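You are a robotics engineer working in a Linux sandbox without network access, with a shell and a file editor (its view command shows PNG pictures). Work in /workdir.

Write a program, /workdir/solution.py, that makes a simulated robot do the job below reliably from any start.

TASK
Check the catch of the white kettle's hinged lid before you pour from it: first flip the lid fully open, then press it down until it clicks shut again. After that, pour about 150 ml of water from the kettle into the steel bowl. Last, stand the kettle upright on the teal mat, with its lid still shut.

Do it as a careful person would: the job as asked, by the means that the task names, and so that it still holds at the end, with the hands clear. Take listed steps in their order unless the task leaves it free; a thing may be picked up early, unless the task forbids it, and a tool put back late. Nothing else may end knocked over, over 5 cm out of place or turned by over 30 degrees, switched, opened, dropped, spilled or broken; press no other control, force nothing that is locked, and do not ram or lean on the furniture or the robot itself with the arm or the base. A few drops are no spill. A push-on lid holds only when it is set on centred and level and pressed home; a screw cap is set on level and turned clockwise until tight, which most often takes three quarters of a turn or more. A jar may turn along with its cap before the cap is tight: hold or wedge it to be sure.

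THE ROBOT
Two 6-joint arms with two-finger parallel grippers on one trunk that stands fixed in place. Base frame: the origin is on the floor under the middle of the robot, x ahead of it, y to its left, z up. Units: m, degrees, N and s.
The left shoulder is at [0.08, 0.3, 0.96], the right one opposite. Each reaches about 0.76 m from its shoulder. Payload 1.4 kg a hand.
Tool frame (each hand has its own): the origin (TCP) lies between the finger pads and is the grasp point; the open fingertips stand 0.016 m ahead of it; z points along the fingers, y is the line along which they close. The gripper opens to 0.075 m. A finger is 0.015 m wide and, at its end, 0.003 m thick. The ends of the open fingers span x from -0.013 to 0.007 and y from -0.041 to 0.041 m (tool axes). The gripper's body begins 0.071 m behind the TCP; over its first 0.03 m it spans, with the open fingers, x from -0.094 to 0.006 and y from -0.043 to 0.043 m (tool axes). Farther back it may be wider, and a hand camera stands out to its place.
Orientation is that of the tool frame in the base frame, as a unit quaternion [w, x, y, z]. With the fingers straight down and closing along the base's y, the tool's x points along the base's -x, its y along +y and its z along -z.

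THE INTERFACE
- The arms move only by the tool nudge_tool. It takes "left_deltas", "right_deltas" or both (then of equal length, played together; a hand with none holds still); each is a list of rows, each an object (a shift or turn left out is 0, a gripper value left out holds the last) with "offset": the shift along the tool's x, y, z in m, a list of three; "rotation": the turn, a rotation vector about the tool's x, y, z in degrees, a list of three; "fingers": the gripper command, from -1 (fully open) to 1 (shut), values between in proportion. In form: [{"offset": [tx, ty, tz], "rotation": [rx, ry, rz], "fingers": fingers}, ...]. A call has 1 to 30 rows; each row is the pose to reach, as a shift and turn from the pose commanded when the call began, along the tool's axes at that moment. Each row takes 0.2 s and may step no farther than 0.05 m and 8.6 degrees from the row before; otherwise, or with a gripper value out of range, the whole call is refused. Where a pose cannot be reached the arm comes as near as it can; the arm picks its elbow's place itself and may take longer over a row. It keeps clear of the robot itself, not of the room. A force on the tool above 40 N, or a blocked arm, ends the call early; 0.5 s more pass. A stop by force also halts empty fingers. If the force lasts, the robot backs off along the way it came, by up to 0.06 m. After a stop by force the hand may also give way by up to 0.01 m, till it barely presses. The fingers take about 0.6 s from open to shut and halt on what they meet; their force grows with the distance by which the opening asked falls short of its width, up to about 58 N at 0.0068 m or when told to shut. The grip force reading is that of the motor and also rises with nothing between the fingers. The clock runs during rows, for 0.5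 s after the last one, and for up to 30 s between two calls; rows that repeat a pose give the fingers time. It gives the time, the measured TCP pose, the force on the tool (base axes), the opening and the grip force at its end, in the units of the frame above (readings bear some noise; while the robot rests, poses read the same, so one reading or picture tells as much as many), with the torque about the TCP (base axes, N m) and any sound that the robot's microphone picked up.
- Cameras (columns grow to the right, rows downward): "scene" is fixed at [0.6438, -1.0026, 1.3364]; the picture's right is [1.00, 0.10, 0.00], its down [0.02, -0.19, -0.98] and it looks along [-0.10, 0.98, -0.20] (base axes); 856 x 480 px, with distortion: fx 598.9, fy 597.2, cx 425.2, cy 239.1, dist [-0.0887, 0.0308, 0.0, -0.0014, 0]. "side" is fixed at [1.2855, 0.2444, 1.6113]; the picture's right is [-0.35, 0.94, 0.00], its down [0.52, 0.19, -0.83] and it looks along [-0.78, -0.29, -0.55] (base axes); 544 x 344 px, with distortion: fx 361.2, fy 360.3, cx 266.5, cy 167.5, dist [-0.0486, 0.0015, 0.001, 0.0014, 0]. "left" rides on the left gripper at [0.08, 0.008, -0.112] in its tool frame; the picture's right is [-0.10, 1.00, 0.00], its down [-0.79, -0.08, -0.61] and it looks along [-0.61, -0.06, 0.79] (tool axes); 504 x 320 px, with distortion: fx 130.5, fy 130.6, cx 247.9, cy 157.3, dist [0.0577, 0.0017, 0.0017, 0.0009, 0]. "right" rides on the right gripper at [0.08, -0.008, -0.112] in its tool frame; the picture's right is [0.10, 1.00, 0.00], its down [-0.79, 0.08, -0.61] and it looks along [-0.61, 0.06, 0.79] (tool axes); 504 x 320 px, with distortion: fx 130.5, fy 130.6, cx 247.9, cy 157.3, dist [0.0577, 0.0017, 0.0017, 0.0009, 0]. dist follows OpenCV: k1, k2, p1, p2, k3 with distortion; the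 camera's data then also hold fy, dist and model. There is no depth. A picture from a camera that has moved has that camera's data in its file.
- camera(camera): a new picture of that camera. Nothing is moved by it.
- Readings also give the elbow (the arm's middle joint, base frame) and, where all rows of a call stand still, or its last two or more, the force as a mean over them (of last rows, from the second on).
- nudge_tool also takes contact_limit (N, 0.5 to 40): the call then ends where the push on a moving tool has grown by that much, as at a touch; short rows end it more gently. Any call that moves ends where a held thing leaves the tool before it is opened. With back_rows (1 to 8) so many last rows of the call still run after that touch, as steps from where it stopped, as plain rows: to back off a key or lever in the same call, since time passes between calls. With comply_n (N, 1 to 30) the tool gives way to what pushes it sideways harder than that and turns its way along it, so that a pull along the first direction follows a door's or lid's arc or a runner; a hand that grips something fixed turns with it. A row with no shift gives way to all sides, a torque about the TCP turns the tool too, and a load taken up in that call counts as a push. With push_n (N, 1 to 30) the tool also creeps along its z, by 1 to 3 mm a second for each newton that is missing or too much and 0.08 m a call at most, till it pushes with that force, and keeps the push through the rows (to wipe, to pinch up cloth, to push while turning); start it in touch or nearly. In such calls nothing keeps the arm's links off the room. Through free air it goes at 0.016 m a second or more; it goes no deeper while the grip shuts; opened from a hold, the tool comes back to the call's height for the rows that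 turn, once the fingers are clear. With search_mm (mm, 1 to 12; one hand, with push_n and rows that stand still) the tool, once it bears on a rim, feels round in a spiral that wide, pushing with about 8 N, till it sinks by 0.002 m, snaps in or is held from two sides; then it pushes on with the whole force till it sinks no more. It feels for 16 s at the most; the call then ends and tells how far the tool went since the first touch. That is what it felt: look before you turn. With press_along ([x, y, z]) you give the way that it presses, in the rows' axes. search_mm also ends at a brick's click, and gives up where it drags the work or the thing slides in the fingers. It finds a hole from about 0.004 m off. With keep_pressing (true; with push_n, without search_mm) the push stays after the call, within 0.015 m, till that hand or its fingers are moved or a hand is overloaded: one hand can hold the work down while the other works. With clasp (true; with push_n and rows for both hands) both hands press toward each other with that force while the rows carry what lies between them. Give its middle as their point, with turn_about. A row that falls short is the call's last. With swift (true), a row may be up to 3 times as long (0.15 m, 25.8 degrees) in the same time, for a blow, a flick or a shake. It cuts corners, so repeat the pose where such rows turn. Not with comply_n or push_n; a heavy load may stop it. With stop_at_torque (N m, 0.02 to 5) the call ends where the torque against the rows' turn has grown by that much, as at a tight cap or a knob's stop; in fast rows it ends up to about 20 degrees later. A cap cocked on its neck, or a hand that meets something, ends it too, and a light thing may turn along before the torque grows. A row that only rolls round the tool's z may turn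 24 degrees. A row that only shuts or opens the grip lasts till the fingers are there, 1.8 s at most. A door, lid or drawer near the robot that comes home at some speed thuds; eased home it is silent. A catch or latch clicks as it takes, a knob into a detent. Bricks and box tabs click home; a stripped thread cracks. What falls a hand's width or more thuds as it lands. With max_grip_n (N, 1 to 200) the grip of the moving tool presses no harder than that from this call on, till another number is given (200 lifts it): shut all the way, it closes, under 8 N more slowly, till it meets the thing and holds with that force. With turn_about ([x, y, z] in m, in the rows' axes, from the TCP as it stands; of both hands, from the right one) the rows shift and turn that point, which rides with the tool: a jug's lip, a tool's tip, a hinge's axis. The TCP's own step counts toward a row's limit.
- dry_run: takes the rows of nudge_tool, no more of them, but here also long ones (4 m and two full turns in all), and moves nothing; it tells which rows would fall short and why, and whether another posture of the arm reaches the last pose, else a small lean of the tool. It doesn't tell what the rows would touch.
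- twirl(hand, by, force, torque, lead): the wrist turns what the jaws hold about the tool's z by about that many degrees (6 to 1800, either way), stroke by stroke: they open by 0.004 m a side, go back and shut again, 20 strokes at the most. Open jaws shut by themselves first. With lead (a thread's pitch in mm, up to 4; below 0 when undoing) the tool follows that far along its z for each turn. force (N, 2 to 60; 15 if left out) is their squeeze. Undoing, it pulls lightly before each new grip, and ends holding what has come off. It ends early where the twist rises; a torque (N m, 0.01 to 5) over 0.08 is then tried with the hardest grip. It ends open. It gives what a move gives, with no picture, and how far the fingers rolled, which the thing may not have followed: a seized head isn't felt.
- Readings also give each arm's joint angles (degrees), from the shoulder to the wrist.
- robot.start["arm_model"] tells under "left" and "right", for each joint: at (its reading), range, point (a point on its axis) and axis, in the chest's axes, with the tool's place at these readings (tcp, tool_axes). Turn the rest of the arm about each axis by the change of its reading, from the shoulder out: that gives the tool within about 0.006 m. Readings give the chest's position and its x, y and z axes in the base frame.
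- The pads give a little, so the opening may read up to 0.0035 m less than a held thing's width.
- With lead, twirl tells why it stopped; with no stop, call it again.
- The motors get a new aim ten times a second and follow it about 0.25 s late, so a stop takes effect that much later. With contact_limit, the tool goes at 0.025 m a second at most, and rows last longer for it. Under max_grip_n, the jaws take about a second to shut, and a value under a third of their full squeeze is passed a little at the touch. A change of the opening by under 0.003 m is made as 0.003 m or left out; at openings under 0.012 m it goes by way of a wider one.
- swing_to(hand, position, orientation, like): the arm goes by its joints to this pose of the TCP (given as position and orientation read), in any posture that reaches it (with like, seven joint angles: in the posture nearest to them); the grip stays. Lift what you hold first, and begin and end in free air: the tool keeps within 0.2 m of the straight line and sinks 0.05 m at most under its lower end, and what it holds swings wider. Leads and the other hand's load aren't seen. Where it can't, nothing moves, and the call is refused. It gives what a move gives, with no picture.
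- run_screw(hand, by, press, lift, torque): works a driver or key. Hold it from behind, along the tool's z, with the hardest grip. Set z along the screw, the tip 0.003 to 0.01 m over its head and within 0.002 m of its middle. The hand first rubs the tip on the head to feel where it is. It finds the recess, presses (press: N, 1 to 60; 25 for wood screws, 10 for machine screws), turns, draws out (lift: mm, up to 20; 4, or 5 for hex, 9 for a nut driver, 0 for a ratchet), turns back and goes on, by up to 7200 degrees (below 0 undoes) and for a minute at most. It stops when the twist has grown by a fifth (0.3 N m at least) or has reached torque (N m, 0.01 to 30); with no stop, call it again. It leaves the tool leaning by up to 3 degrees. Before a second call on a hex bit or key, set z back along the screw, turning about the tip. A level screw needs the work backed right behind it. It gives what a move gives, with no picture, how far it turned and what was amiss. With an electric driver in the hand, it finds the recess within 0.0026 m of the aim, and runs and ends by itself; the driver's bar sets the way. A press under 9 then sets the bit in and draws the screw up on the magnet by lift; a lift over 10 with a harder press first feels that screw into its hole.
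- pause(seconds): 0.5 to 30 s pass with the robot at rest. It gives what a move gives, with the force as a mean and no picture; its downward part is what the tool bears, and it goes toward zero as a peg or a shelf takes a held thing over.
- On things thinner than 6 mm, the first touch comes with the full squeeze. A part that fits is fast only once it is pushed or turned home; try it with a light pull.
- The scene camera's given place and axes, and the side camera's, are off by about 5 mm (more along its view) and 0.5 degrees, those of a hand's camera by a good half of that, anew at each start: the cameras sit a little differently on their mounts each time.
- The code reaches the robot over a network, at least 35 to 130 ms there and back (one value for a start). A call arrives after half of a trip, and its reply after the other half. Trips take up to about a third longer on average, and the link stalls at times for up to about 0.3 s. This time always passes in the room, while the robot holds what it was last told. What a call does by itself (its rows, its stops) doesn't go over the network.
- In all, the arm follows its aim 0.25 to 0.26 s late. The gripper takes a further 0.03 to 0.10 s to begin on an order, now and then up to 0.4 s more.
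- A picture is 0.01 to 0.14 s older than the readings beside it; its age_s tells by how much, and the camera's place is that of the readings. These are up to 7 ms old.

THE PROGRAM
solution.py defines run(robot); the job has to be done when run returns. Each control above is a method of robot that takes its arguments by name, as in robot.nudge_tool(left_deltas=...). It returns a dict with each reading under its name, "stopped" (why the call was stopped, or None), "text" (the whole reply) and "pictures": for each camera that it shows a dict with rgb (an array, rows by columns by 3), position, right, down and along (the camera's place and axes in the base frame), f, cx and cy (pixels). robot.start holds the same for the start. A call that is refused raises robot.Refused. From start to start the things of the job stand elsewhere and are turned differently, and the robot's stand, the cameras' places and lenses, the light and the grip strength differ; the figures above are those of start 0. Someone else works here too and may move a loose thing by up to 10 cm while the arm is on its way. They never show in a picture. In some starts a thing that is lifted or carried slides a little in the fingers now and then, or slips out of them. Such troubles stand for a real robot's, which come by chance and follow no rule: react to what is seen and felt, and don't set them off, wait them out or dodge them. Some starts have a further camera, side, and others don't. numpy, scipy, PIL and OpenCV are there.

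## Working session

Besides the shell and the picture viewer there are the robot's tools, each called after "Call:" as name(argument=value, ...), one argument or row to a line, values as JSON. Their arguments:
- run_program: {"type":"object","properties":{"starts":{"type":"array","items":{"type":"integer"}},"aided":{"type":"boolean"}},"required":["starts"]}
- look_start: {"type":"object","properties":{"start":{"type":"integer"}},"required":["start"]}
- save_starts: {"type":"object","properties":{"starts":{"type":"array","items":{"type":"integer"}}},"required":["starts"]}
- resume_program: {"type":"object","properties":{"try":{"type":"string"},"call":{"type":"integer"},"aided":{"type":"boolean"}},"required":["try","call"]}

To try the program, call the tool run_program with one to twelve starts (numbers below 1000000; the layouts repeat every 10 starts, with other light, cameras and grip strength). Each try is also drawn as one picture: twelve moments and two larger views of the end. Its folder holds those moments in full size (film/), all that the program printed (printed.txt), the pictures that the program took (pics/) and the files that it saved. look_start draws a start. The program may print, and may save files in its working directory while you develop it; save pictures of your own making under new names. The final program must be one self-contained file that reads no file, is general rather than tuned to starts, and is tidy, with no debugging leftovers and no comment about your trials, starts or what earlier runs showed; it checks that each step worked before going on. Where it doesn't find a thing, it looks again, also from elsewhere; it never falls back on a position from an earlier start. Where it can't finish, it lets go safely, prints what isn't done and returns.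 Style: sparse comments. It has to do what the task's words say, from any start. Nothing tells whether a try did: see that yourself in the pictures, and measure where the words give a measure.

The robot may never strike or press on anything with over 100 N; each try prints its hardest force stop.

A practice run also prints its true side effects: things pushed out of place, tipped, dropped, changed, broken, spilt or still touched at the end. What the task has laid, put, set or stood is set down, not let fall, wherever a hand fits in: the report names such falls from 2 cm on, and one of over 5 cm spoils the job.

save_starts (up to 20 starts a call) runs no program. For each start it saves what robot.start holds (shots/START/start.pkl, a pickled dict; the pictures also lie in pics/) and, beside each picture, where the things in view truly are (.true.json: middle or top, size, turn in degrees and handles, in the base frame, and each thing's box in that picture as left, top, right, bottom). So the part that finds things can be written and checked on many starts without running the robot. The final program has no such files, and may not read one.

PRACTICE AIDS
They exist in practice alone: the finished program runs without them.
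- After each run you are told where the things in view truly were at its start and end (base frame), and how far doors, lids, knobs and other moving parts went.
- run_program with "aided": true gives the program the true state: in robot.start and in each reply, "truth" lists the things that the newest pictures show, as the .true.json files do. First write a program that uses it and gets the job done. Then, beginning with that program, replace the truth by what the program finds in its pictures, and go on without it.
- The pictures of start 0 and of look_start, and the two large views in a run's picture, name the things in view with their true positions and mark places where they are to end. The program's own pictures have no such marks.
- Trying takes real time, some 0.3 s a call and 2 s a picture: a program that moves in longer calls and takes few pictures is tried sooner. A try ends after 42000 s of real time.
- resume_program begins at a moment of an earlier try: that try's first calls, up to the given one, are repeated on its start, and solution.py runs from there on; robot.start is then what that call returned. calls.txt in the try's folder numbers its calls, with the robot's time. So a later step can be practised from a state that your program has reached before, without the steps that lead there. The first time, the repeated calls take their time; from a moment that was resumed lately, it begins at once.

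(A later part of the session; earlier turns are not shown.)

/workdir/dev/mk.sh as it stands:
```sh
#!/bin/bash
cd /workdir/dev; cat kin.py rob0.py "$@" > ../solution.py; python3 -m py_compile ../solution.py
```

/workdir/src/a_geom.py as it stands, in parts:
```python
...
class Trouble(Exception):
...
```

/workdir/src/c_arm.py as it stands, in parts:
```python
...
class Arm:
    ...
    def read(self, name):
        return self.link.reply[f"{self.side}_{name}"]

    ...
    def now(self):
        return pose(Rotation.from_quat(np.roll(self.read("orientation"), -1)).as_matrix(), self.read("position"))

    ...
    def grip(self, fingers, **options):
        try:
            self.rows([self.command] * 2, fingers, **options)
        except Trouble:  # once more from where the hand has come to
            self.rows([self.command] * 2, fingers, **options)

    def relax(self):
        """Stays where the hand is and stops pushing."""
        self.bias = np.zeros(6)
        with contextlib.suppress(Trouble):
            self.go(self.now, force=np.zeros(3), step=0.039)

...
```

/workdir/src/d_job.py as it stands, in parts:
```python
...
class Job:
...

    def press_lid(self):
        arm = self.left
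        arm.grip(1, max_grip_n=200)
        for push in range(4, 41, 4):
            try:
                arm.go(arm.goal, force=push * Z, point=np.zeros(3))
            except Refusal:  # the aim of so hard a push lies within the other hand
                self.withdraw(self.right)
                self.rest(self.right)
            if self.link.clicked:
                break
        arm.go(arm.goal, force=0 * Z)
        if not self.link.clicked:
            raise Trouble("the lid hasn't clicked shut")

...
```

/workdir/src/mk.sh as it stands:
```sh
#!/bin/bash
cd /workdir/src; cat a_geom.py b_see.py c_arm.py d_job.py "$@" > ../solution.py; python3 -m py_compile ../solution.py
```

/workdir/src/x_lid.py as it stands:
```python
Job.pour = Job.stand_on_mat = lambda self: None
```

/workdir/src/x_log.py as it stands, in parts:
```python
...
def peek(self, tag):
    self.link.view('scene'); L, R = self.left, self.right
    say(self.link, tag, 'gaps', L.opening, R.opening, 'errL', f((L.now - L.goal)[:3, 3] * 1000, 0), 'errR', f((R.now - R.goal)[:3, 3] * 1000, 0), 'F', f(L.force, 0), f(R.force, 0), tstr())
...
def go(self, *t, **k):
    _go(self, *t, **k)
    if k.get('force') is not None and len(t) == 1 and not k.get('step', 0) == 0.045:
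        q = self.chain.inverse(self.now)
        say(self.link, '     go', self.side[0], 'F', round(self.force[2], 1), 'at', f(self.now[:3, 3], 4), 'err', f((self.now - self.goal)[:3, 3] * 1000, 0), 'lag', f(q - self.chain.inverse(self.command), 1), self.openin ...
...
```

```bash
cd /workdir; for s in 100 123 119 129 137 126 140 141 143 144 145 148; do echo "== $s"; grep "popped\|swung\|pressed\|TROUBLE\|stopped" runs/035_start$s/log.txt | cut -c1-190 | head -9; done
```

```text
== 100
[ 113.4   194 #111] popped gaps 0.0227 0.021 errL [-2.  1. -3.] errR [ 7. -4. -0.] F [0. 0. 0.] [0. 0. 0.]  lid 32.1 [0.45, 0.098, 1.13] yaw 157.0 tilt 0 foot 0.9
[ 116.8   201 #114] swung 95 est 83.8 gaps 0.0232 0.021 errL [ 6. -7.  7.] errR [ 5. -3. -1.] F [0. 0. 0.] [0. 0. 0.]  lid 82.0 [0.408, 0.117, 1.157] yaw 157.0 tilt 1 foot 0.898
[ 119.5   206 #116] swung -2 est 3.7 gaps 0.0232 0.0209 errL [ 3. -2.  7.] errR [ 7. -4. -0.] F [0. 0. 0.] [0. 0. 0.]  lid 3.7 [0.458, 0.094, 1.102] yaw 157.0 tilt 0 foot 0.9
[ 137.6   234 #131] >> swing_to ['stopped (left hand): the arm was blocked; the commanded pose is now the measured one']
[ 137.6   234 #131] TROUBLE in press_lid the left arm was stopped (stopped (left hand): the arm was blocked; the commanded pose is now the measured one) best 0  lid 3.7 [0.458, 0.094, 1.102]
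[ 137.6   234 #131] TROUBLE in check_lid the left arm was stopped (stopped (left hand): the arm was blocked; the commanded pose is now the measured one) best 0  lid 3.7 [0.458, 0.094, 1.102]
Trying again: the left arm was stopped (stopped (left hand): the arm was blocked; the commanded pose is now the measured one).
[ 203.2   331 #200] >> swing_to ['stopped (left hand): the arm was blocked; the commanded pose is now the measured one']
[ 203.2   331 #200] TROUBLE in press_lid the left arm was stopped (stopped (left hand): the arm was blocked; the commanded pose is now the measured one) best 0  lid -0.0 [0.465, 0.091, 1.099
== 123
[  57.4   114 #65] popped gaps 0.0229 0.0205 errL [-3.  1. -5.] errR [12. -1.  0.] F [0. 0. 0.] [0. 0. 0.]  lid 38.5 [0.445, 0.153, 1.135] yaw 163.0 tilt 0 foot 0.9
[  60.4   119 #68] swung 95 est 83.3 gaps 0.0235 0.0205 errL [ 8. -0.  6.] errR [ 9. -0. -1.] F [0. 0. 0.] [0. 0. 0.]  lid 82.0 [0.404, 0.168, 1.157] yaw 163.0 tilt 1 foot 0.899
[  63.0   124 #70] swung -2 est 2.9 gaps 0.0235 0.0205 errL [ 3. -0.  5.] errR [10. -0.  0.] F [0. 0. 0.] [0. 0. 0.]  lid 3.1 [0.456, 0.151, 1.102] yaw 163.0 tilt 0 foot 0.9
[  68.5   134 #77] pressed gaps 0.0229 0.0205 errL [ 4. -0.  1.] errR [10. -0.  0.] F [0. 0. 0.] [0. 0. 0.]  lid 0.0 [0.456, 0.151, 1.099] yaw 163.0 tilt 0 foot 0.9
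== 119
[  70.4   127 #80] popped gaps 0.0228 0.0209 errL [-2. -0. -3.] errR [ 7. -3.  1.] F [0. 0. 0.] [0. 0. 0.]  lid 28.8 [0.479, 0.162, 1.127] yaw 165.0 tilt 0 foot 0.9
[  73.7   133 #83] swung 95 est 82.4 gaps 0.0235 0.0209 errL [ 8. -4. 14.] errR [ 5. -2. -0.] F [0. 0. 0.] [0. 0. 0.]  lid 82.0 [0.433, 0.176, 1.157] yaw 165.0 tilt 1 foot 0.899
[  76.6   139 #85] swung -2 est 2.4 gaps 0.0235 0.0209 errL [ 2. -0.  5.] errR [ 7. -2.  1.] F [0. 0. 0.] [0. 0. 0.]  lid 3.0 [0.485, 0.16, 1.102] yaw 165.0 tilt 0 foot 0.9
[  81.3   147 #91] pressed gaps 0.0228 0.0209 errL [ 3. -0.  2.] errR [ 7. -2.  1.] F [0. 0. 0.] [0. 0. 0.]  lid -0.0 [0.485, 0.16, 1.099] yaw 164.0 tilt 0 foot 0.9
== 129
[  66.3   113 #77] popped gaps 0.0228 0.021 errL [-1.  1. -2.] errR [ 7. -0.  1.] F [0. 0. 0.] [0. 0. 0.]  lid 24.8 [0.474, 0.179, 1.123] yaw 166.0 tilt 0 foot 0.9
[  69.5   119 #80] swung 95 est 83.3 gaps 0.0234 0.021 errL [ 9. -4. 15.] errR [6. 0. 0.] F [0. 0. 0.] [0. 0. 0.]  lid 82.0 [0.428, 0.191, 1.156] yaw 166.0 tilt 1 foot 0.899
[  72.4   125 #82] swung -2 est 3.6 gaps 0.0234 0.021 errL [-1. -0.  6.] errR [7. 0. 1.] F [0. 0. 0.] [0. 0. 0.]  lid 2.7 [0.478, 0.178, 1.101] yaw 166.0 tilt 0 foot 0.9
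[  77.0   133 #88] pressed gaps 0.0229 0.021 errL [ 0. -0.  2.] errR [7. 0. 1.] F [0. 0. 0.] [0. 0. 0.]  lid -0.0 [0.478, 0.178, 1.099] yaw 166.0 tilt 0 foot 0.9
== 137
[  76.8   130 #80] popped gaps 0.0227 0.0206 errL [-1.  3. -2.] errR [ 9. -3. -2.] F [0. 0. 0.] [0. 0. 0.]  lid 27.1 [0.422, 0.181, 1.125] yaw 153.0 tilt 0 foot 0.9
[  80.0   136 #83] swung 95 est 84.7 gaps 0.0231 0.0206 errL [ 6. -4.  6.] errR [ 7. -2. -2.] F [0. 0. 0.] [0. 0. 0.]  lid 82.0 [0.379, 0.204, 1.157] yaw 154.0 tilt 1 foot 0.899
[  82.9   141 #85] swung -2 est 4.3 gaps 0.0231 0.0206 errL [ 0. -2.  6.] errR [ 8. -2. -1.] F [0. 0. 0.] [0. 0. 0.]  lid 2.8 [0.426, 0.179, 1.102] yaw 153.0 tilt 0 foot 0.9
[  87.6   150 #91] pressed gaps 0.0227 0.0206 errL [ 1. -3.  3.] errR [ 8. -2. -1.] F [0. 0. 0.] [0. 0. 0.]  lid -0.0 [0.427, 0.179, 1.099] yaw 153.0 tilt 0 foot 0.9
== 126
[  88.8   172 #88] popped gaps 0.0227 0.0209 errL [-4. -0.  0.] errR [5. 1. 2.] F [0. 0. 0.] [0. 0. 0.]  lid 24.6 [0.482, 0.216, 1.123] yaw 176.0 tilt 0 foot 0.9
[  92.4   179 #91] swung 95 est 84.1 gaps 0.023 0.0209 errL [ 9. -3.  9.] errR [4. 1. 1.] F [0. 0. 0.] [0. 0. 0.]  lid 82.0 [0.434, 0.221, 1.157] yaw 176.0 tilt 1 foot 0.899
[  95.4   184 #93] swung -2 est 2.8 gaps 0.023 0.0209 errL [ 1. -0.  6.] errR [5. 1. 1.] F [0. 0. 0.] [0. 0. 0.]  lid 2.7 [0.486, 0.216, 1.101] yaw 176.0 tilt 0 foot 0.9
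[ 101.5   195 #100] pressed gaps 0.0227 0.0209 errL [ 2. -0.  3.] errR [5. 1. 1.] F [0. 0. 0.] [0. 0. 0.]  lid -0.0 [0.486, 0.216, 1.099] yaw 176.0 tilt 0 foot 0.9
== 140
[ 113.2   191 #122] popped gaps 0.0226 0.0207 errL [-3.  2. -5.] errR [ 3. -2. -4.] F [0. 0. 0.] [0. 0. 0.]  lid 25.8 [0.448, 0.112, 1.124] yaw 161.0 tilt 0 foot 0.9
[ 116.5   197 #125] swung 95 est 84.7 gaps 0.0229 0.0207 errL [ 8. -7. 11.] errR [ 2. -2. -5.] F [0. 0. 0.] [0. 0. 0.]  lid 82.0 [0.406, 0.128, 1.156] yaw 161.0 tilt 0 foot 0.9
[ 119.3   203 #127] swung -2 est 5.4 gaps 0.0229 0.0207 errL [-0.  2. 10.] errR [ 3. -2. -4.] F [0. 0. 0.] [0. 0. 0.]  lid 2.8 [0.454, 0.11, 1.102] yaw 161.0 tilt 0 foot 0.9
[ 124.9   212 #134] pressed gaps 0.0226 0.0207 errL [1. 1. 6.] errR [ 3. -2. -4.] F [0. 0. 0.] [0. 0. 0.]  lid -0.0 [0.454, 0.11, 1.099] yaw 161.0 tilt 0 foot 0.9
== 141
[ 110.1   198 #119] popped gaps 0.0228 0.0206 errL [-4.  2. -7.] errR [6. 1. 0.] F [0. 0. 0.] [0. 0. 0.]  lid 30.8 [0.44, 0.162, 1.128] yaw 159.0 tilt 0 foot 0.9
[ 113.3   204 #122] swung 95 est 82.6 gaps 0.0234 0.0206 errL [10. -1.  8.] errR [ 4.  2. -1.] F [0. 0. 0.] [0. 0. 0.]  lid 82.0 [0.396, 0.18, 1.157] yaw 159.0 tilt 1 foot 0.898
[ 115.9   209 #124] swung -2 est 2.2 gaps 0.0234 0.0204 errL [ 2. -2.  4.] errR [ 5.  1. -0.] F [0. 0. 0.] [0. 0. 0.]  lid 2.9 [0.447, 0.159, 1.102] yaw 159.0 tilt 0 foot 0.9
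[ 131.2   233 #136] pressed gaps 0.023 0.0484 errL [ 4. -1.  1.] errR [ 1.  0. -2.] F [0. 0. 0.] [0. 0. 0.]  lid 0.0 [0.447, 0.159, 1.099] yaw 159.0 tilt 0 foot 0.9
== 143
[  48.2    88 #56] popped gaps 0.0228 0.0206 errL [-2. -0. -2.] errR [ 7. -2. -0.] F [0. 0. 0.] [0. 0. 0.]  lid 26.8 [0.447, 0.155, 1.125] yaw 162.0 tilt 0 foot 0.9
[  51.4    94 #59] swung 95 est 85.0 gaps 0.0235 0.0206 errL [ 8. -1.  6.] errR [ 5. -2. -1.] F [0. 0. 0.] [0. 0. 0.]  lid 82.0 [0.402, 0.171, 1.157] yaw 162.0 tilt 1 foot 0.899
[  54.2    99 #61] swung -2 est 3.8 gaps 0.0235 0.0206 errL [ 1. -0.  7.] errR [ 7. -2.  0.] F [0. 0. 0.] [0. 0. 0.]  lid 2.7 [0.453, 0.153, 1.101] yaw 162.0 tilt 0 foot 0.9
[  58.7   107 #67] pressed gaps 0.0228 0.0206 errL [ 2. -1.  3.] errR [ 7. -2.  0.] F [0. 0. 0.] [0. 0. 0.]  lid -0.0 [0.453, 0.153, 1.099] yaw 162.0 tilt 0 foot 0.9
== 144
[ 110.2   185 #120] popped gaps 0.0228 0.0211 errL [-0.  2.  2.] errR [ 4. -1.  1.] F [0. 0. 0.] [0. 0. 0.]  lid 22.1 [0.429, 0.077, 1.121] yaw 134.0 tilt 0 foot 0.9
[ 113.6   191 #123] swung 95 est 83.7 gaps 0.0235 0.0211 errL [ 6. -5.  3.] errR [ 2.  0. -1.] F [0. 0. 0.] [0. 0. 0.]  lid 82.0 [0.392, 0.117, 1.157] yaw 135.0 tilt 2 foot 0.898
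[ 116.4   195 #125] swung -2 est 3.3 gaps 0.0235 0.0211 errL [ 0. -4.  6.] errR [3. 0. 1.] F [0. 0. 0.] [0. 0. 0.]  lid 3.6 [0.43, 0.075, 1.102] yaw 134.0 tilt 0 foot 0.9
[ 131.3   219 #137] pressed gaps 0.0228 0.049 errL [ 1. -5.  1.] errR [0. 1. 0.] F [0. 0. 0.] [0. 0. 0.]  lid -0.0 [0.43, 0.075, 1.099] yaw 134.0 tilt 0 foot 0.9
== 145
[  70.3   143 #80] popped gaps 0.0226 0.0212 errL [-3.  2. -6.] errR [3. 1. 1.] F [0. 0. 0.] [0. 0. 0.]  lid 13.6 [0.439, 0.101, 1.112] yaw 130.0 tilt 0 foot 0.9
[  73.7   149 #83] swung 95 est 84.1 gaps 0.0232 0.0212 errL [ 9. -5. 13.] errR [2. 1. 0.] F [0. 0. 0.] [0. 0. 0.]  lid 82.0 [0.406, 0.14, 1.156] yaw 131.0 tilt 1 foot 0.899
[  76.5   155 #85] swung -2 est 2.7 gaps 0.0232 0.0212 errL [-0. -2.  6.] errR [3. 1. 1.] F [0. 0. 0.] [0. 0. 0.]  lid 2.7 [0.44, 0.1, 1.101] yaw 130.0 tilt 0 foot 0.9
[  81.1   163 #91] pressed gaps 0.0226 0.0212 errL [ 0. -3.  2.] errR [3. 1. 1.] F [0. 0. 0.] [0. 0. 0.]  lid -0.0 [0.44, 0.1, 1.099] yaw 130.0 tilt 0 foot 0.9
== 148
[  88.5   170 #90] popped gaps 0.0227 0.0206 errL [-3.  2. -4.] errR [ 5. -0.  2.] F [0. 0. 0.] [0. 0. 0.]  lid 24.7 [0.451, 0.251, 1.123] yaw 173.0 tilt 0 foot 0.9
[  92.0   176 #93] swung 95 est 85.3 gaps 0.0231 0.0206 errL [9. 1. 5.] errR [4. 0. 1.] F [0. 0. 0.] [0. 0. 0.]  lid 82.0 [0.403, 0.258, 1.157] yaw 173.0 tilt 1 foot 0.899
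[  95.0   182 #95] swung -2 est 5.2 gaps 0.0231 0.0206 errL [1. 0. 9.] errR [5. 0. 2.] F [0. 0. 0.] [0. 0. 0.]  lid 2.7 [0.456, 0.25, 1.101] yaw 173.0 tilt 0 foot 0.9
[ 101.0   192 #102] pressed gaps 0.0227 0.0206 errL [2. 1. 6.] errR [5. 0. 2.] F [0. 0. 0.] [0. 0. 0.]  lid -0.0 [0.456, 0.25, 1.099] yaw 173.0 tilt 0 foot 0.9
```

```bash
cd /workdir; sed -n 118,135p runs/035_start100/calls.txt | cut -c1-260; grep -c heard runs/035*/log.txt; grep -B3 -A2 heard runs/035_start141/log.txt runs/035_start144/log.txt runs/035_start140/log.txt | cut -c1-220; grep -B3 -A2 heard runs/033_start100/log.txt | cut -c1-220
```

```text
118 121.5 s nudge_tool
119 122.3 s swing_to
120 123.1 s swing_to
121 124.0 s nudge_tool
122 125.2 s nudge_tool
123 127.2 s nudge_tool
124 131.5 s nudge_tool
125 132.3 s swing_to
126 133.1 s swing_to
127 134.0 s swing_to
128 134.8 s swing_to
129 135.7 s swing_to
130 136.5 s swing_to
131 137.6 s swing_to
132 138.4 s nudge_tool
133 139.6 s nudge_tool
134 140.7 s nudge_tool
135 143.7 s nudge_tool
runs/035_start100/log.txt:0
runs/035_start119/log.txt:1
runs/035_start123/log.txt:1
runs/035_start126/log.txt:1
runs/035_start129/log.txt:1
runs/035_start137/log.txt:1
runs/035_start140/log.txt:1
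runs/035_start141/log.txt:1
runs/035_start143/log.txt:1
runs/035_start144/log.txt:1
runs/035_start145/log.txt:1
runs/035_start148/log.txt:1
runs/035_start141/log.txt-[ 119.4   215 #128]      go l F 12.0 at [0.4539 0.1583 1.1211] err [ 0. -2.  0.] lag [  0.0  -3.4  -3.1 -10.4  -0.2  -0.1] 0.023
runs/035_start141/log.txt-[ 120.2   217 #129]      go r F 0.0 at [0.3455 0.2210 0.9913] err [ 1. -1.  0.] lag [-0.1  0.0 -0.1  0.1  0.2 -0.1] 0.0204
runs/035_start141/log.txt-[ 123.6   221 #131] == withdraw gaps 0.023 0.0484
runs/035_start141/log.txt:[ 128.8   228 #133] >> swing_to ['heard: click']
runs/035_start141/log.txt-[ 129.6   229 #134]      go l F 20.0 at [0.4540 0.1577 1.1141] err [ 0. -2. -7.] lag [  0.0  -5.3  -4.7 -17.1  -0.3  -0.3] 0.023
runs/035_start141/log.txt-[ 131.2   232 #135]      go l F 0.0 at [0.4571 0.1585 1.1221] err [ 4. -1.  1.] lag [-0.2  0.3 -0.1 -0.9 -0.5 -0.1] 0.023
--
runs/035_start144/log.txt-[ 119.8   200 #129]      go l F 12.0 at [0.4374 0.0786 1.1156] err [ 0. -3.  0.] lag [ 0.0 -3.5 -3.0 -9.6 -2.3 -0.1] 0.0228
runs/035_start144/log.txt-[ 120.7   202 #130]      go r F 0.0 at [0.3579 0.1717 0.9926] err [ 1. -0.  0.] lag [ 0.0 -0.0  0.1 -0.2  0.3 -0.1] 0.0211
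runs/035_start144/log.txt-[ 123.8   206 #132] == withdraw gaps 0.0228 0.049
runs/035_start144/log.txt:[ 128.9   214 #134] >> swing_to ['heard: click']
runs/035_start144/log.txt-[ 129.7   216 #135]      go l F 20.0 at [0.4370 0.0789 1.1096] err [-0. -2. -6.] lag [  0.1  -5.5  -4.7 -15.4  -3.2  -0.2] 0.0228
runs/035_start144/log.txt-[ 131.3   218 #136]      go l F 0.0 at [0.4385 0.0759 1.1162] err [ 1. -5.  1.] lag [ 0.1  0.0  0.4 -1.3 -1.1  0.0] 0.0228
--
runs/035_start140/log.txt-[ 121.1   206 #129]      go l F 4.0 at [0.4679 0.1054 1.1257] err [-1.  1.  8.] lag [ 0.3 -1.4 -2.5 -2.3  1.0  0.2] 0.0226
runs/035_start140/log.txt-[ 121.9   207 #130]      go l F 8.0 at [0.4682 0.1065 1.1244] err [-0.  2.  7.] lag [ 0.2 -3.1 -2.5 -6.2  1.0  0.2] 0.0226
runs/035_start140/log.txt-[ 122.7   208 #131]      go l F 12.0 at [0.4680 0.1070 1.1216] err [-1.  2.  4.] lag [ 0.2 -4.0 -3.6 -8.9  1.0  0.2] 0.0226
runs/035_start140/log.txt:[ 123.5   209 #132] >> swing_to ['heard: click']
runs/035_start140/log.txt-[ 123.5   209 #132]      go l F 16.0 at [0.4676 0.1075 1.1191] err [-1.  3.  2.] lag [  0.2  -5.3  -4.1 -12.2   1.1   0.3] 0.0226
runs/035_start140/log.txt-[ 124.9   212 #133]      go l F 0.0 at [0.4698 0.1060 1.1235] err [1. 1. 6.] lag [ 0.1 -0.4 -0.4 -0.3  0.9  0.1] 0.0226
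[ 107.2   219 #103] swung -2 est 3.0 gaps 0.0231 0.0214 errL [ 2. -2.  6.] errR [ 6. -5. -1.] F [0. 0. 0.] [0. 0. 0.]  lid 2.8 [0.46, 0.114, 1.102] yaw 164.0 tilt 0 foot 0.9
[ 109.2   223 #105]      go l F 4.0 at [0.4647 0.1141 1.1266] err [ 2. -2.  5.] lag [ 0.2 -1.3 -1.5 -3.6  0.1  0.3] 0.0227
[ 110.0   225 #106]      go l F 8.0 at [0.4646 0.1147 1.1252] err [ 2. -1.  3.] lag [ 0.1 -2.5 -2.3 -6.8  0.2  0.4] 0.0227
[ 110.8   227 #107] >> swing_to ['heard: click']
[ 110.8   227 #107]      go l F 12.0 at [0.4646 0.1152 1.1210] err [ 2. -1. -1.] lag [ 0.1 -3.3 -3.3 -9.6  0.3  0.4] 0.0227
[ 112.1   230 #108]      go l F 0.0 at [0.4663 0.1140 1.1245] err [ 3. -2.  3.] lag [ 0.1  0.4 -0.8 -0.4  0.2  0.4] 0.0227
```

```bash
cd /workdir; cd src; python3 - <<'EOF'
s=open('d_job.py').read()
s=s.replace('''    def press_lid(self):
        arm = self.left
        arm.grip(1, max_grip_n=200)
        for push in range(4, 41, 4):''','''    def lid_gives(self):
        """Tries the lid with a light pull."""
        arm = self.left
        arm.relax()
        height = arm.now[2, 3]
        arm.go(arm.goal, force=-5 * Z, point=np.zeros(3))
        risen = arm.now[2, 3] - height
        arm.go(arm.goal, force=0 * Z)
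        return risen > 0.006

    def press_lid(self):
        arm = self.left
        arm.grip(1, max_grip_n=200)
        for push in range(4, 33, 4):''')
s=s.replace('''        if not self.link.clicked:
            raise Trouble("the lid hasn't clicked shut")''','''        if not self.link.clicked and self.lid_gives():
            raise Trouble("the lid hasn't clicked shut")''')
open('d_job.py','w').write(s)
open('x_exp.py','w').write('''_press = Job.press_lid
def press_lid(self):
    self.left.grip(1, max_grip_n=200)
    print('WEIGH before', self.lid_gives()); _press(self); print('WEIGH after', self.link.clicked, self.lid_gives()); peek(self, 'tested')
Job.press_lid = press_lid
''')
EOF
./mk.sh x_log.py x_lid.py x_exp.py
```

```text
(no output)
```

Call:
run_program(
  starts=[100,143,145,144,146,147,149,150],
  aided=true,
)

```text
start 100: the program ran to its end; ended at 147 s after 143 calls; force stops 0; side effects: kettle is still touched; picture: runs/036_start100/film.png
truly, at the start (base frame, m): kettle lid middle [0.467, 0.134, 1.099], turned to -0.0 degrees (shut 0.0, open 82.0); kettle middle [0.495, 0.133, 0.998], turned -3.0 degrees; steel mixing bowl middle [0.498, -0.248, 0.962], turned 97.0 degrees; silicone mat middle [0.749, 0.045, 0.903], turned 90.0 degrees; silicone spatula middle [0.468, -0.531, 0.906], turned -90.0 degrees; kettle switch middle [0.515, 0.035, 0.922], turned to -0.0 degrees (shut 0.0, open 14.0); medium glass beaker middle [0.701, 0.24, 0.947], turned -102.0 degrees; rinsing beaker middle [0.724, 0.367, 0.963], turned -82.0 degrees
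truly, at the end (base frame, m): kettle lid middle [0.442, 0.097, 1.099], turned to -0.0 degrees (shut 0.0, open 82.0); kettle middle [0.419, 0.113, 0.998], turned 147.0 degrees; steel mixing bowl middle [0.498, -0.248, 0.962], turned 97.0 degrees; silicone mat middle [0.749, 0.045, 0.903], turned 90.0 degrees; medium glass beaker middle [0.701, 0.24, 0.947], turned -102.0 degrees; rinsing beaker middle [0.724, 0.367, 0.963], turned -82.0 degrees
truly, parts that move: kettle lid turns from 0 (shut) to 82 (open) degrees: -0 at the start, -0 to 82 on the way, -0 at the end; kettle switch turns from 0 (shut) to 14 (open) degrees: -0 at the start, -0 to -0 on the way, 0 at the end
WEIGH before False
WEIGH after True False

start 143: the program ran to its end; ended at 72 s after 81 calls; force stops 0; side effects: kettle is still touched; picture: runs/036_start143/film.png
truly, at the start (base frame, m): kettle lid middle [0.448, 0.152, 1.099], turned to -0.0 degrees (shut 0.0, open 82.0); kettle middle [0.42, 0.159, 0.998], turned 167.0 degrees; steel mixing bowl middle [0.582, -0.218, 0.962], turned 85.0 degrees; silicone mat middle [0.743, 0.044, 0.903], turned -3.0 degrees; kettle switch middle [0.419, 0.259, 0.922], turned to -0.0 degrees (shut 0.0, open 14.0); silicone spatula middle [0.468, -0.531, 0.906], turned -90.0 degrees; medium glass beaker middle [0.701, 0.248, 0.947], turned -102.0 degrees; rinsing beaker middle [0.724, 0.375, 0.963], turned -82.0 degrees
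truly, at the end (base frame, m): kettle lid middle [0.45, 0.157, 1.099], turned to -0.0 degrees (shut 0.0, open 82.0); kettle middle [0.424, 0.168, 0.998], turned 159.0 degrees; steel mixing bowl middle [0.582, -0.218, 0.962], turned 85.0 degrees; silicone mat middle [0.743, 0.044, 0.903], turned -3.0 degrees; medium glass beaker middle [0.701, 0.248, 0.947], turned -102.0 degrees; rinsing beaker middle [0.724, 0.375, 0.963], turned -82.0 degrees
truly, parts that move: kettle lid turns from 0 (shut) to 82 (open) degrees: -0 at the start, -0 to 82 on the way, -0 at the end; kettle switch turns from 0 (shut) to 14 (open) degrees: -0 at the start, -0 to -0 on the way, -0 at the end
WEIGH before False
WEIGH after True False

start 145: the program ran to its end; ended at 93 s after 102 calls; force stops 0; side effects: kettle is still touched; picture: runs/036_start145/film.png
truly, at the start (base frame, m): kettle lid middle [0.439, 0.095, 1.099], turned to -0.0 degrees (shut 0.0, open 82.0); kettle middle [0.433, 0.123, 0.998], turned 103.0 degrees; steel mixing bowl middle [0.455, -0.21, 0.962], turned -177.0 degrees; silicone mat middle [0.716, -0.019, 0.903], turned 9.0 degrees; kettle switch middle [0.522, 0.168, 0.922], turned to -0.0 degrees (shut 0.0, open 14.0); silicone spatula middle [0.468, -0.581, 0.906], turned -90.0 degrees; medium glass beaker middle [0.701, 0.188, 0.947], turned -102.0 degrees; rinsing beaker middle [0.724, 0.315, 0.963], turned -82.0 degrees
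truly, at the end (base frame, m): kettle lid middle [0.439, 0.095, 1.099], turned to -0.0 degrees (shut 0.0, open 82.0); kettle middle [0.421, 0.116, 0.998], turned 132.0 degrees; steel mixing bowl middle [0.455, -0.21, 0.962], turned -177.0 degrees; silicone mat middle [0.716, -0.019, 0.903], turned 9.0 degrees; kettle switch middle [0.477, 0.199, 0.922], turned to 0.0 degrees (shut 0.0, open 14.0); medium glass beaker middle [0.701, 0.188, 0.947], turned -102.0 degrees; rinsing beaker middle [0.724, 0.315, 0.963], turned -82.0 degrees
truly, parts that move: kettle lid turns from 0 (shut) to 82 (open) degrees: -0 at the start, -0 to 82 on the way, -0 at the end; kettle switch turns from 0 (shut) to 14 (open) degrees: -0 at the start, -0 to -0 on the way, 0 at the end
WEIGH before False
WEIGH after True False

start 144: the program ran to its end; ended at 135 s after 143 calls; force stops 0; side effects: kettle is still touched; picture: runs/036_start144/film.png
truly, at the start (base frame, m): kettle lid middle [0.493, 0.021, 1.099], turned to -0.0 degrees (shut 0.0, open 82.0); kettle middle [0.484, -0.006, 0.998], turned -109.0 degrees; steel mixing bowl middle [0.51, -0.353, 0.962], turned 2.0 degrees; silicone mat middle [0.7, -0.058, 0.903], turned -90.0 degrees; silicone spatula middle [0.468, -0.631, 0.906], turned -90.0 degrees; kettle switch middle [0.384, 0.004, 0.922], turned to -0.0 degrees (shut 0.0, open 14.0); rinsing beaker middle [0.724, 0.248, 0.963], turned -82.0 degrees; medium glass beaker middle [0.701, 0.121, 0.947], turned -102.0 degrees
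truly, at the end (base frame, m): kettle lid middle [0.43, 0.071, 1.099], turned to -0.0 degrees (shut 0.0, open 82.0); kettle middle [0.411, 0.091, 0.998], turned 134.0 degrees; steel mixing bowl middle [0.51, -0.353, 0.962], turned 2.0 degrees; silicone mat middle [0.7, -0.058, 0.903], turned -90.0 degrees; kettle switch middle [0.464, 0.176, 0.922], turned to 0.0 degrees (shut 0.0, open 14.0); medium glass beaker middle [0.701, 0.121, 0.947], turned -102.0 degrees; rinsing beaker middle [0.724, 0.248, 0.963], turned -82.0 degrees
truly, parts that move: kettle lid turns from 0 (shut) to 82 (open) degrees: -0 at the start, -0 to 82 on the way, -0 at the end; kettle switch turns from 0 (shut) to 14 (open) degrees: -0 at the start, -0 to -0 on the way, 0 at the end
WEIGH before False
WEIGH after True False

start 146: the program ran to its end; ended at 108 s after 113 calls; force stops 0; side effects: kettle is still touched; picture: runs/036_start146/film.png
truly, at the start (base frame, m): kettle lid middle [0.543, 0.227, 1.099], turned to -0.0 degrees (shut 0.0, open 82.0); kettle middle [0.542, 0.199, 0.998], turned -90.0 degrees; steel mixing bowl middle [0.478, -0.252, 0.962], turned -101.0 degrees; silicone mat middle [0.754, 0.14, 0.903], turned -175.0 degrees; kettle switch middle [0.446, 0.174, 0.922], turned to -0.0 degrees (shut 0.0, open 14.0); silicone spatula middle [0.468, -0.581, 0.906], turned -90.0 degrees; medium glass beaker middle [0.701, 0.315, 0.947], turned -102.0 degrees; rinsing beaker middle [0.724, 0.442, 0.963], turned -82.0 degrees
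truly, at the end (base frame, m): kettle lid middle [0.494, 0.199, 1.099], turned to -0.0 degrees (shut 0.0, open 82.0); kettle middle [0.467, 0.204, 0.998], turned 169.0 degrees; steel mixing bowl middle [0.478, -0.252, 0.962], turned -101.0 degrees; silicone mat middle [0.754, 0.14, 0.903], turned -175.0 degrees; kettle switch middle [0.461, 0.304, 0.922], turned to 0.0 degrees (shut 0.0, open 14.0); medium glass beaker middle [0.701, 0.315, 0.947], turned -102.0 degrees; rinsing beaker middle [0.724, 0.442, 0.963], turned -82.0 degrees
truly, parts that move: kettle lid turns from 0 (shut) to 82 (open) degrees: -0 at the start, -0 to 82 on the way, -0 at the end; kettle switch turns from 0 (shut) to 14 (open) degrees: -0 at the start, -0 to -0 on the way, 0 at the end
WEIGH before False
WEIGH after True False

start 147: the program ran to its end; ended at 103 s after 108 calls; force stops 0; side effects: kettle is still touched; picture: runs/036_start147/film.png
truly, at the start (base frame, m): kettle lid middle [0.424, 0.178, 1.099], turned to -0.0 degrees (shut 0.0, open 82.0); kettle middle [0.417, 0.15, 0.998], turned -102.0 degrees; steel mixing bowl middle [0.461, -0.22, 0.962], turned -34.0 degrees; silicone mat middle [0.709, 0.119, 0.903], turned -155.0 degrees; kettle switch middle [0.318, 0.148, 0.922], turned to -0.0 degrees (shut 0.0, open 14.0); silicone spatula middle [0.468, -0.581, 0.906], turned -90.0 degrees; medium glass beaker middle [0.701, 0.312, 0.947], turned -102.0 degrees; rinsing beaker middle [0.724, 0.439, 0.963], turned -82.0 degrees
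truly, at the end (base frame, m): kettle lid middle [0.421, 0.169, 1.099], turned to -0.0 degrees (shut 0.0, open 82.0); kettle middle [0.396, 0.181, 0.998], turned 156.0 degrees; steel mixing bowl middle [0.461, -0.22, 0.962], turned -34.0 degrees; silicone mat middle [0.709, 0.119, 0.903], turned -155.0 degrees; kettle switch middle [0.414, 0.279, 0.922], turned to 0.0 degrees (shut 0.0, open 14.0); medium glass beaker middle [0.701, 0.312, 0.947], turned -102.0 degrees
truly, parts that move: kettle lid turns from 0 (shut) to 82 (open) degrees: -0 at the start, -0 to 82 on the way, -0 at the end; kettle switch turns from 0 (shut) to 14 (open) degrees: -0 at the start, -0 to -0 on the way, 0 at the end
WEIGH before False
WEIGH after True False

start 149: the program ran to its end; ended at 111 s after 123 calls; force stops 0; side effects: kettle is still touched; picture: runs/036_start149/film.png
truly, at the start (base frame, m): kettle lid middle [0.5, 0.165, 1.099], turned to -0.0 degrees (shut 0.0, open 82.0); kettle middle [0.476, 0.151, 0.998], turned -150.0 degrees; steel mixing bowl middle [0.647, -0.166, 0.962], turned 154.0 degrees; silicone mat middle [0.7, 0.171, 0.903], turned -90.0 degrees; kettle switch middle [0.406, 0.222, 0.922], turned to -0.0 degrees (shut 0.0, open 14.0); silicone spatula middle [0.468, -0.581, 0.906], turned -90.0 degrees; medium glass beaker middle [0.701, 0.35, 0.947], turned -102.0 degrees
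truly, at the end (base frame, m): kettle lid middle [0.493, 0.16, 1.099], turned to -0.0 degrees (shut 0.0, open 82.0); kettle middle [0.468, 0.173, 0.998], turned 154.0 degrees; steel mixing bowl middle [0.647, -0.166, 0.962], turned 154.0 degrees; silicone mat middle [0.7, 0.171, 0.903], turned -90.0 degrees; kettle switch middle [0.489, 0.27, 0.922], turned to 0.0 degrees (shut 0.0, open 14.0); medium glass beaker middle [0.701, 0.35, 0.947], turned -102.0 degrees; rinsing beaker middle [0.724, 0.477, 0.963], turned -82.0 degrees
truly, parts that move: kettle lid turns from 0 (shut) to 82 (open) degrees: -0 at the start, -0 to 82 on the way, -0 at the end; kettle switch turns from 0 (shut) to 14 (open) degrees: -0 at the start, -0 to -0 on the way, 0 at the end
WEIGH before False
WEIGH after True False

start 150: the program ran to its end; ended at 136 s after 137 calls; force stops 0; side effects: kettle is still touched; picture: runs/036_start150/film.png
truly, at the start (base frame, m): kettle lid middle [0.467, 0.134, 1.099], turned to -0.0 degrees (shut 0.0, open 82.0); kettle middle [0.495, 0.133, 0.998], turned -3.0 degrees; steel mixing bowl middle [0.498, -0.248, 0.962], turned 97.0 degrees; silicone mat middle [0.749, 0.045, 0.903], turned 90.0 degrees; silicone spatula middle [0.468, -0.531, 0.906], turned -90.0 degrees; kettle switch middle [0.515, 0.035, 0.922], turned to -0.0 degrees (shut 0.0, open 14.0); medium glass beaker middle [0.701, 0.24, 0.947], turned -102.0 degrees; rinsing beaker middle [0.724, 0.367, 0.963], turned -82.0 degrees; cream jar lid middle [0.665, -0.55, 0.949], turned -80.0 degrees
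truly, at the end (base frame, m): kettle lid middle [0.458, 0.098, 1.099], turned to -0.0 degrees (shut 0.0, open 82.0); kettle middle [0.431, 0.106, 0.998], turned 165.0 degrees; steel mixing bowl middle [0.498, -0.248, 0.962], turned 97.0 degrees; silicone mat middle [0.749, 0.045, 0.903], turned 90.0 degrees; medium glass beaker middle [0.701, 0.24, 0.947], turned -102.0 degrees; rinsing beaker middle [0.724, 0.367, 0.963], turned -82.0 degrees
truly, parts that move: kettle lid turns from 0 (shut) to 82 (open) degrees: -0 at the start, -0 to 82 on the way, -0 at the end; kettle switch turns from 0 (shut) to 14 (open) degrees: -0 at the start, -0 to -0 on the way, 0 at the end
WEIGH before False
WEIGH after True False
```

```bash
cd /workdir; for s in 100 143 145 144 146 147 149 150; do echo "== $s"; awk '/swung -2/{c=1} c' runs/036_start$s/log.txt | grep "go l\|heard" | awk '{for(i=1;i<=NF;i++) if($i=="F") printf "%s:%s ", $(i+1), $(i+5); if ($0 ~ /heard/) printf "CLICK "} END{print ""}'; done; grep -h "go l F -" runs/036_start143/log.txt | cut -c1-150
```

```text
== 100
0.0:1.1268] -5.0:1.1292] 0.0:1.1276] 4.0:1.1254] 8.0:1.1239] 12.0:1.1221] CLICK 16.0:1.1185] 0.0:1.1238] 0.0:1.1235] -5.0:1.1245] 0.0:1.1236] 0.0:1.1233] 
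== 143
0.0:1.1241] -5.0:1.1272] 0.0:1.1257] 4.0:1.1230] 8.0:1.1217] 12.0:1.1193] CLICK 16.0:1.1165] 0.0:1.1207] 0.0:1.1204] -5.0:1.1217] 0.0:1.1204] 0.0:1.1204] 
== 145
0.0:1.1351] -5.0:1.1388] 0.0:1.1374] 4.0:1.1333] 8.0:1.1315] CLICK 12.0:1.1269] 0.0:1.1312] 0.0:1.1308] -5.0:1.1324] 0.0:1.1312] 0.0:1.1309] 
== 144
0.0:1.1209] -5.0:1.1236] 0.0:1.1227] 4.0:1.1188] 8.0:1.1177] 12.0:1.1157] CLICK 16.0:1.1121] 0.0:1.1166] 0.0:1.1164] -5.0:1.1176] 0.0:1.1164] 0.0:1.1164] 
== 146
0.0:1.1278] -5.0:1.1295] 0.0:1.1284] 4.0:1.1271] 8.0:1.1252] 12.0:1.1228] 16.0:1.1214] CLICK 20.0:1.1162] 0.0:1.1242] 0.0:1.1238] -5.0:1.1255] 0.0:1.1241] 0.0:1.1242] 
== 147
0.0:1.1239] -5.0:1.1251] 0.0:1.1241] 4.0:1.1223] 8.0:1.1204] 12.0:1.1188] CLICK 16.0:1.1154] 0.0:1.1194] 0.0:1.1193] -5.0:1.1203] 0.0:1.1196] 0.0:1.1195] 
== 149
0.0:1.1353] -5.0:1.1377] 0.0:1.1360] 4.0:1.1339] 8.0:1.1325] 12.0:1.1301] 16.0:1.1279] CLICK 20.0:1.1229] 0.0:1.1307] 0.0:1.1308] -5.0:1.1321] 0.0:1.1311] 0.0:1.1310] 
== 150
0.0:1.1254] -5.0:1.1269] 0.0:1.1260] 4.0:1.1238] 8.0:1.1224] CLICK 12.0:1.1181] 0.0:1.1215] 0.0:1.1218] -5.0:1.1229] 0.0:1.1218] 0.0:1.1219] 
[  37.6    59 #42]      go l F -4.0 at [0.4602 0.1575 1.1213] err [ 0. -0.  1.] lag [-0.0  1.0  1.2  2.9  0.0  0.1] 0.0228
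[  39.1    62 #44]      go l F -6.0 at [0.4601 0.1568 1.1219] err [ 0. -1.  1.] lag [0.1 1.6 1.7 4.5 0.1 0.0] 0.0228
[  40.7    65 #46]      go l F -8.0 at [0.4602 0.1565 1.1222] err [ 0. -1.  2.] lag [0.1 2.2 2.0 6.2 0.1 0.1] 0.0228
[  42.3    67 #48]      go l F -10.0 at [0.4604 0.1569 1.1229] err [ 1. -1.  2.] lag [ 0.0  2.7  2.6  7.7 -0.0 -0.0] 0.0228
[  43.8    70 #50]      go l F -12.0 at [0.4604 0.1567 1.1234] err [ 1. -1.  3.] lag [0.1 3.3 3.1 9.2 0.1 0.1] 0.0228
[  45.3    73 #52]      go l F -14.0 at [0.4537 0.1578 1.1478] err [-6.  0. 27.] lag [ 0.2  1.3  2.5 11.0  0.0 -0.2] 0.0228
[  57.6    95 #65]      go l F -5.0 at [0.4629 0.1542 1.1272] err [-1. -1.  3.] lag [0.2 1.2 1.2 4.1 0.2 0.1] 0.0228
[  65.7   108 #75]      go l F -5.0 at [0.4649 0.1545 1.1217] err [1. 0. 1.] lag [-0.1  1.5  1.2  4.1 -0.1  0.0] 0.0228
```

```bash
cd /workdir/src; python3 - <<'EOF'
s=open('d_job.py').read()
s=s.replace('''        arm.relax()
        height = arm.now[2, 3]
        arm.go(arm.goal, force=-5 * Z, point=np.zeros(3))''','''        arm.relax()
        arm.grip(1, max_grip_n=12)
        height = arm.now[2, 3]
        arm.go(arm.goal, force=-6 * Z, point=np.zeros(3))''')
open('d_job.py','w').write(s)
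EOF
./mk.sh x_log.py x_lid.py x_exp.py
```

```text
(no output)
```

Call:
run_program(
  starts=[143,145,146,147,149,153],
  aided=true,
)

```text
start 143: the program ran to its end; ended at 75 s after 84 calls; force stops 0; side effects: kettle is still touched; picture: runs/037_start143/film.png
truly, at the start (base frame, m): kettle lid middle [0.448, 0.152, 1.099], turned to -0.0 degrees (shut 0.0, open 82.0); kettle middle [0.42, 0.159, 0.998], turned 167.0 degrees; steel mixing bowl middle [0.582, -0.218, 0.962], turned 85.0 degrees; silicone mat middle [0.743, 0.044, 0.903], turned -3.0 degrees; kettle switch middle [0.419, 0.259, 0.922], turned to -0.0 degrees (shut 0.0, open 14.0); silicone spatula middle [0.468, -0.531, 0.906], turned -90.0 degrees; medium glass beaker middle [0.701, 0.248, 0.947], turned -102.0 degrees; rinsing beaker middle [0.724, 0.375, 0.963], turned -82.0 degrees
truly, at the end (base frame, m): kettle lid middle [0.453, 0.154, 1.099], turned to -0.0 degrees (shut 0.0, open 82.0); kettle middle [0.427, 0.164, 0.998], turned 160.0 degrees; steel mixing bowl middle [0.582, -0.218, 0.962], turned 85.0 degrees; silicone mat middle [0.743, 0.044, 0.903], turned -3.0 degrees; medium glass beaker middle [0.701, 0.248, 0.947], turned -102.0 degrees; rinsing beaker middle [0.724, 0.375, 0.963], turned -82.0 degrees
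truly, parts that move: kettle lid turns from 0 (shut) to 82 (open) degrees: -0 at the start, -0 to 82 on the way, -0 at the end; kettle switch turns from 0 (shut) to 14 (open) degrees: -0 at the start, -0 to -0 on the way, -0 at the end
WEIGH before False
WEIGH after True False

start 145: the program ran to its end; ended at 97 s after 107 calls; force stops 0; side effects: kettle is still touched; picture: runs/037_start145/film.png
truly, at the start (base frame, m): kettle lid middle [0.439, 0.095, 1.099], turned to -0.0 degrees (shut 0.0, open 82.0); kettle middle [0.433, 0.123, 0.998], turned 103.0 degrees; steel mixing bowl middle [0.455, -0.21, 0.962], turned -177.0 degrees; silicone mat middle [0.716, -0.019, 0.903], turned 9.0 degrees; kettle switch middle [0.522, 0.168, 0.922], turned to -0.0 degrees (shut 0.0, open 14.0); silicone spatula middle [0.468, -0.581, 0.906], turned -90.0 degrees; medium glass beaker middle [0.701, 0.188, 0.947], turned -102.0 degrees; rinsing beaker middle [0.724, 0.315, 0.963], turned -82.0 degrees
truly, at the end (base frame, m): kettle lid middle [0.44, 0.101, 1.099], turned to -0.0 degrees (shut 0.0, open 82.0); kettle middle [0.421, 0.122, 0.998], turned 134.0 degrees; steel mixing bowl middle [0.455, -0.21, 0.962], turned -177.0 degrees; silicone mat middle [0.716, -0.019, 0.903], turned 9.0 degrees; kettle switch middle [0.474, 0.206, 0.922], turned to 0.0 degrees (shut 0.0, open 14.0); medium glass beaker middle [0.701, 0.188, 0.947], turned -102.0 degrees; rinsing beaker middle [0.724, 0.315, 0.963], turned -82.0 degrees
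truly, parts that move: kettle lid turns from 0 (shut) to 82 (open) degrees: -0 at the start, -0 to 82 on the way, -0 at the end; kettle switch turns from 0 (shut) to 14 (open) degrees: -0 at the start, -0 to -0 on the way, 0 at the end
WEIGH before False
WEIGH after True False

start 146: the program ran to its end; ended at 114 s after 118 calls; force stops 0; side effects: kettle is still touched; picture: runs/037_start146/film.png
truly, at the start (base frame, m): kettle lid middle [0.543, 0.227, 1.099], turned to -0.0 degrees (shut 0.0, open 82.0); kettle middle [0.542, 0.199, 0.998], turned -90.0 degrees; steel mixing bowl middle [0.478, -0.252, 0.962], turned -101.0 degrees; silicone mat middle [0.754, 0.14, 0.903], turned -175.0 degrees; kettle switch middle [0.446, 0.174, 0.922], turned to -0.0 degrees (shut 0.0, open 14.0); silicone spatula middle [0.468, -0.581, 0.906], turned -90.0 degrees; medium glass beaker middle [0.701, 0.315, 0.947], turned -102.0 degrees; rinsing beaker middle [0.724, 0.442, 0.963], turned -82.0 degrees
truly, at the end (base frame, m): kettle lid middle [0.488, 0.201, 1.099], turned to -0.0 degrees (shut 0.0, open 82.0); kettle middle [0.461, 0.209, 0.998], turned 165.0 degrees; steel mixing bowl middle [0.478, -0.252, 0.962], turned -101.0 degrees; silicone mat middle [0.754, 0.14, 0.903], turned -175.0 degrees; kettle switch middle [0.462, 0.308, 0.922], turned to 0.0 degrees (shut 0.0, open 14.0); medium glass beaker middle [0.701, 0.315, 0.947], turned -102.0 degrees; rinsing beaker middle [0.724, 0.442, 0.963], turned -82.0 degrees
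truly, parts that move: kettle lid turns from 0 (shut) to 82 (open) degrees: -0 at the start, -0 to 79.3 on the way, -0 at the end; kettle switch turns from 0 (shut) to 14 (open) degrees: -0 at the start, -0 to -0 on the way, 0 at the end
WEIGH before True
WEIGH after True False

start 147: the program ran to its end; ended at 109 s after 115 calls; force stops 0; side effects: kettle is still touched; picture: runs/037_start147/film.png
truly, at the start (base frame, m): kettle lid middle [0.424, 0.178, 1.099], turned to -0.0 degrees (shut 0.0, open 82.0); kettle middle [0.417, 0.15, 0.998], turned -102.0 degrees; steel mixing bowl middle [0.461, -0.22, 0.962], turned -34.0 degrees; silicone mat middle [0.709, 0.119, 0.903], turned -155.0 degrees; kettle switch middle [0.318, 0.148, 0.922], turned to -0.0 degrees (shut 0.0, open 14.0); silicone spatula middle [0.468, -0.581, 0.906], turned -90.0 degrees; medium glass beaker middle [0.701, 0.312, 0.947], turned -102.0 degrees; rinsing beaker middle [0.724, 0.439, 0.963], turned -82.0 degrees
truly, at the end (base frame, m): kettle lid middle [0.419, 0.174, 1.099], turned to -0.0 degrees (shut 0.0, open 82.0); kettle middle [0.394, 0.186, 0.998], turned 155.0 degrees; steel mixing bowl middle [0.461, -0.22, 0.962], turned -34.0 degrees; silicone mat middle [0.709, 0.119, 0.903], turned -155.0 degrees; kettle switch middle [0.413, 0.284, 0.922], turned to 0.0 degrees (shut 0.0, open 14.0); medium glass beaker middle [0.701, 0.312, 0.947], turned -102.0 degrees
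truly, parts that move: kettle lid turns from 0 (shut) to 82 (open) degrees: -0 at the start, -0 to 82 on the way, -0 at the end; kettle switch turns from 0 (shut) to 14 (open) degrees: -0 at the start, -0 to -0 on the way, 0 at the end
WEIGH before False
WEIGH after True False

start 149: the program ran to its end; ended at 103 s after 112 calls; force stops 0; side effects: kettle is still touched; picture: runs/037_start149/film.png
truly, at the start (base frame, m): kettle lid middle [0.5, 0.165, 1.099], turned to -0.0 degrees (shut 0.0, open 82.0); kettle middle [0.476, 0.151, 0.998], turned -150.0 degrees; steel mixing bowl middle [0.647, -0.166, 0.962], turned 154.0 degrees; silicone mat middle [0.7, 0.171, 0.903], turned -90.0 degrees; kettle switch middle [0.406, 0.222, 0.922], turned to -0.0 degrees (shut 0.0, open 14.0); silicone spatula middle [0.468, -0.581, 0.906], turned -90.0 degrees; medium glass beaker middle [0.701, 0.35, 0.947], turned -102.0 degrees
truly, at the end (base frame, m): kettle lid middle [0.492, 0.165, 1.099], turned to -0.0 degrees (shut 0.0, open 82.0); kettle middle [0.467, 0.176, 0.998], turned 157.0 degrees; steel mixing bowl middle [0.647, -0.166, 0.962], turned 154.0 degrees; silicone mat middle [0.7, 0.171, 0.903], turned -90.0 degrees; medium glass beaker middle [0.701, 0.35, 0.947], turned -102.0 degrees; rinsing beaker middle [0.724, 0.477, 0.963], turned -82.0 degrees
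truly, parts that move: kettle lid turns from 0 (shut) to 82 (open) degrees: -0 at the start, -0 to 82 on the way, -0 at the end; kettle switch turns from 0 (shut) to 14 (open) degrees: -0 at the start, -0 to -0 on the way, 0 at the end
WEIGH before True
WEIGH after True False

start 153: the program ran to its end; ended at 78 s after 87 calls; force stops 0; side effects: kettle is still touched; picture: runs/037_start153/film.png
truly, at the start (base frame, m): kettle lid middle [0.448, 0.152, 1.099], turned to -0.0 degrees (shut 0.0, open 82.0); kettle middle [0.42, 0.159, 0.998], turned 167.0 degrees; steel mixing bowl middle [0.582, -0.218, 0.962], turned 85.0 degrees; silicone mat middle [0.743, 0.044, 0.903], turned -3.0 degrees; kettle switch middle [0.419, 0.259, 0.922], turned to -0.0 degrees (shut 0.0, open 14.0); silicone spatula middle [0.468, -0.531, 0.906], turned -90.0 degrees; medium glass beaker middle [0.701, 0.248, 0.947], turned -102.0 degrees; rinsing beaker middle [0.724, 0.375, 0.963], turned -82.0 degrees; cream jar lid middle [0.665, -0.55, 0.949], turned -80.0 degrees
truly, at the end (base frame, m): kettle lid middle [0.454, 0.15, 1.099], turned to -0.0 degrees (shut 0.0, open 82.0); kettle middle [0.427, 0.158, 0.998], turned 164.0 degrees; steel mixing bowl middle [0.582, -0.218, 0.962], turned 85.0 degrees; silicone mat middle [0.743, 0.044, 0.903], turned -3.0 degrees; kettle switch middle [0.43, 0.258, 0.922], turned to 0.0 degrees (shut 0.0, open 14.0); medium glass beaker middle [0.701, 0.248, 0.947], turned -102.0 degrees; rinsing beaker middle [0.724, 0.375, 0.963], turned -82.0 degrees
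truly, parts that move: kettle lid turns from 0 (shut) to 82 (open) degrees: -0 at the start, -0 to 82 on the way, -0 at the end; kettle switch turns from 0 (shut) to 14 (open) degrees: -0 at the start, -0 to -0 on the way, 0 at the end
WEIGH before True
WEIGH after True False
```

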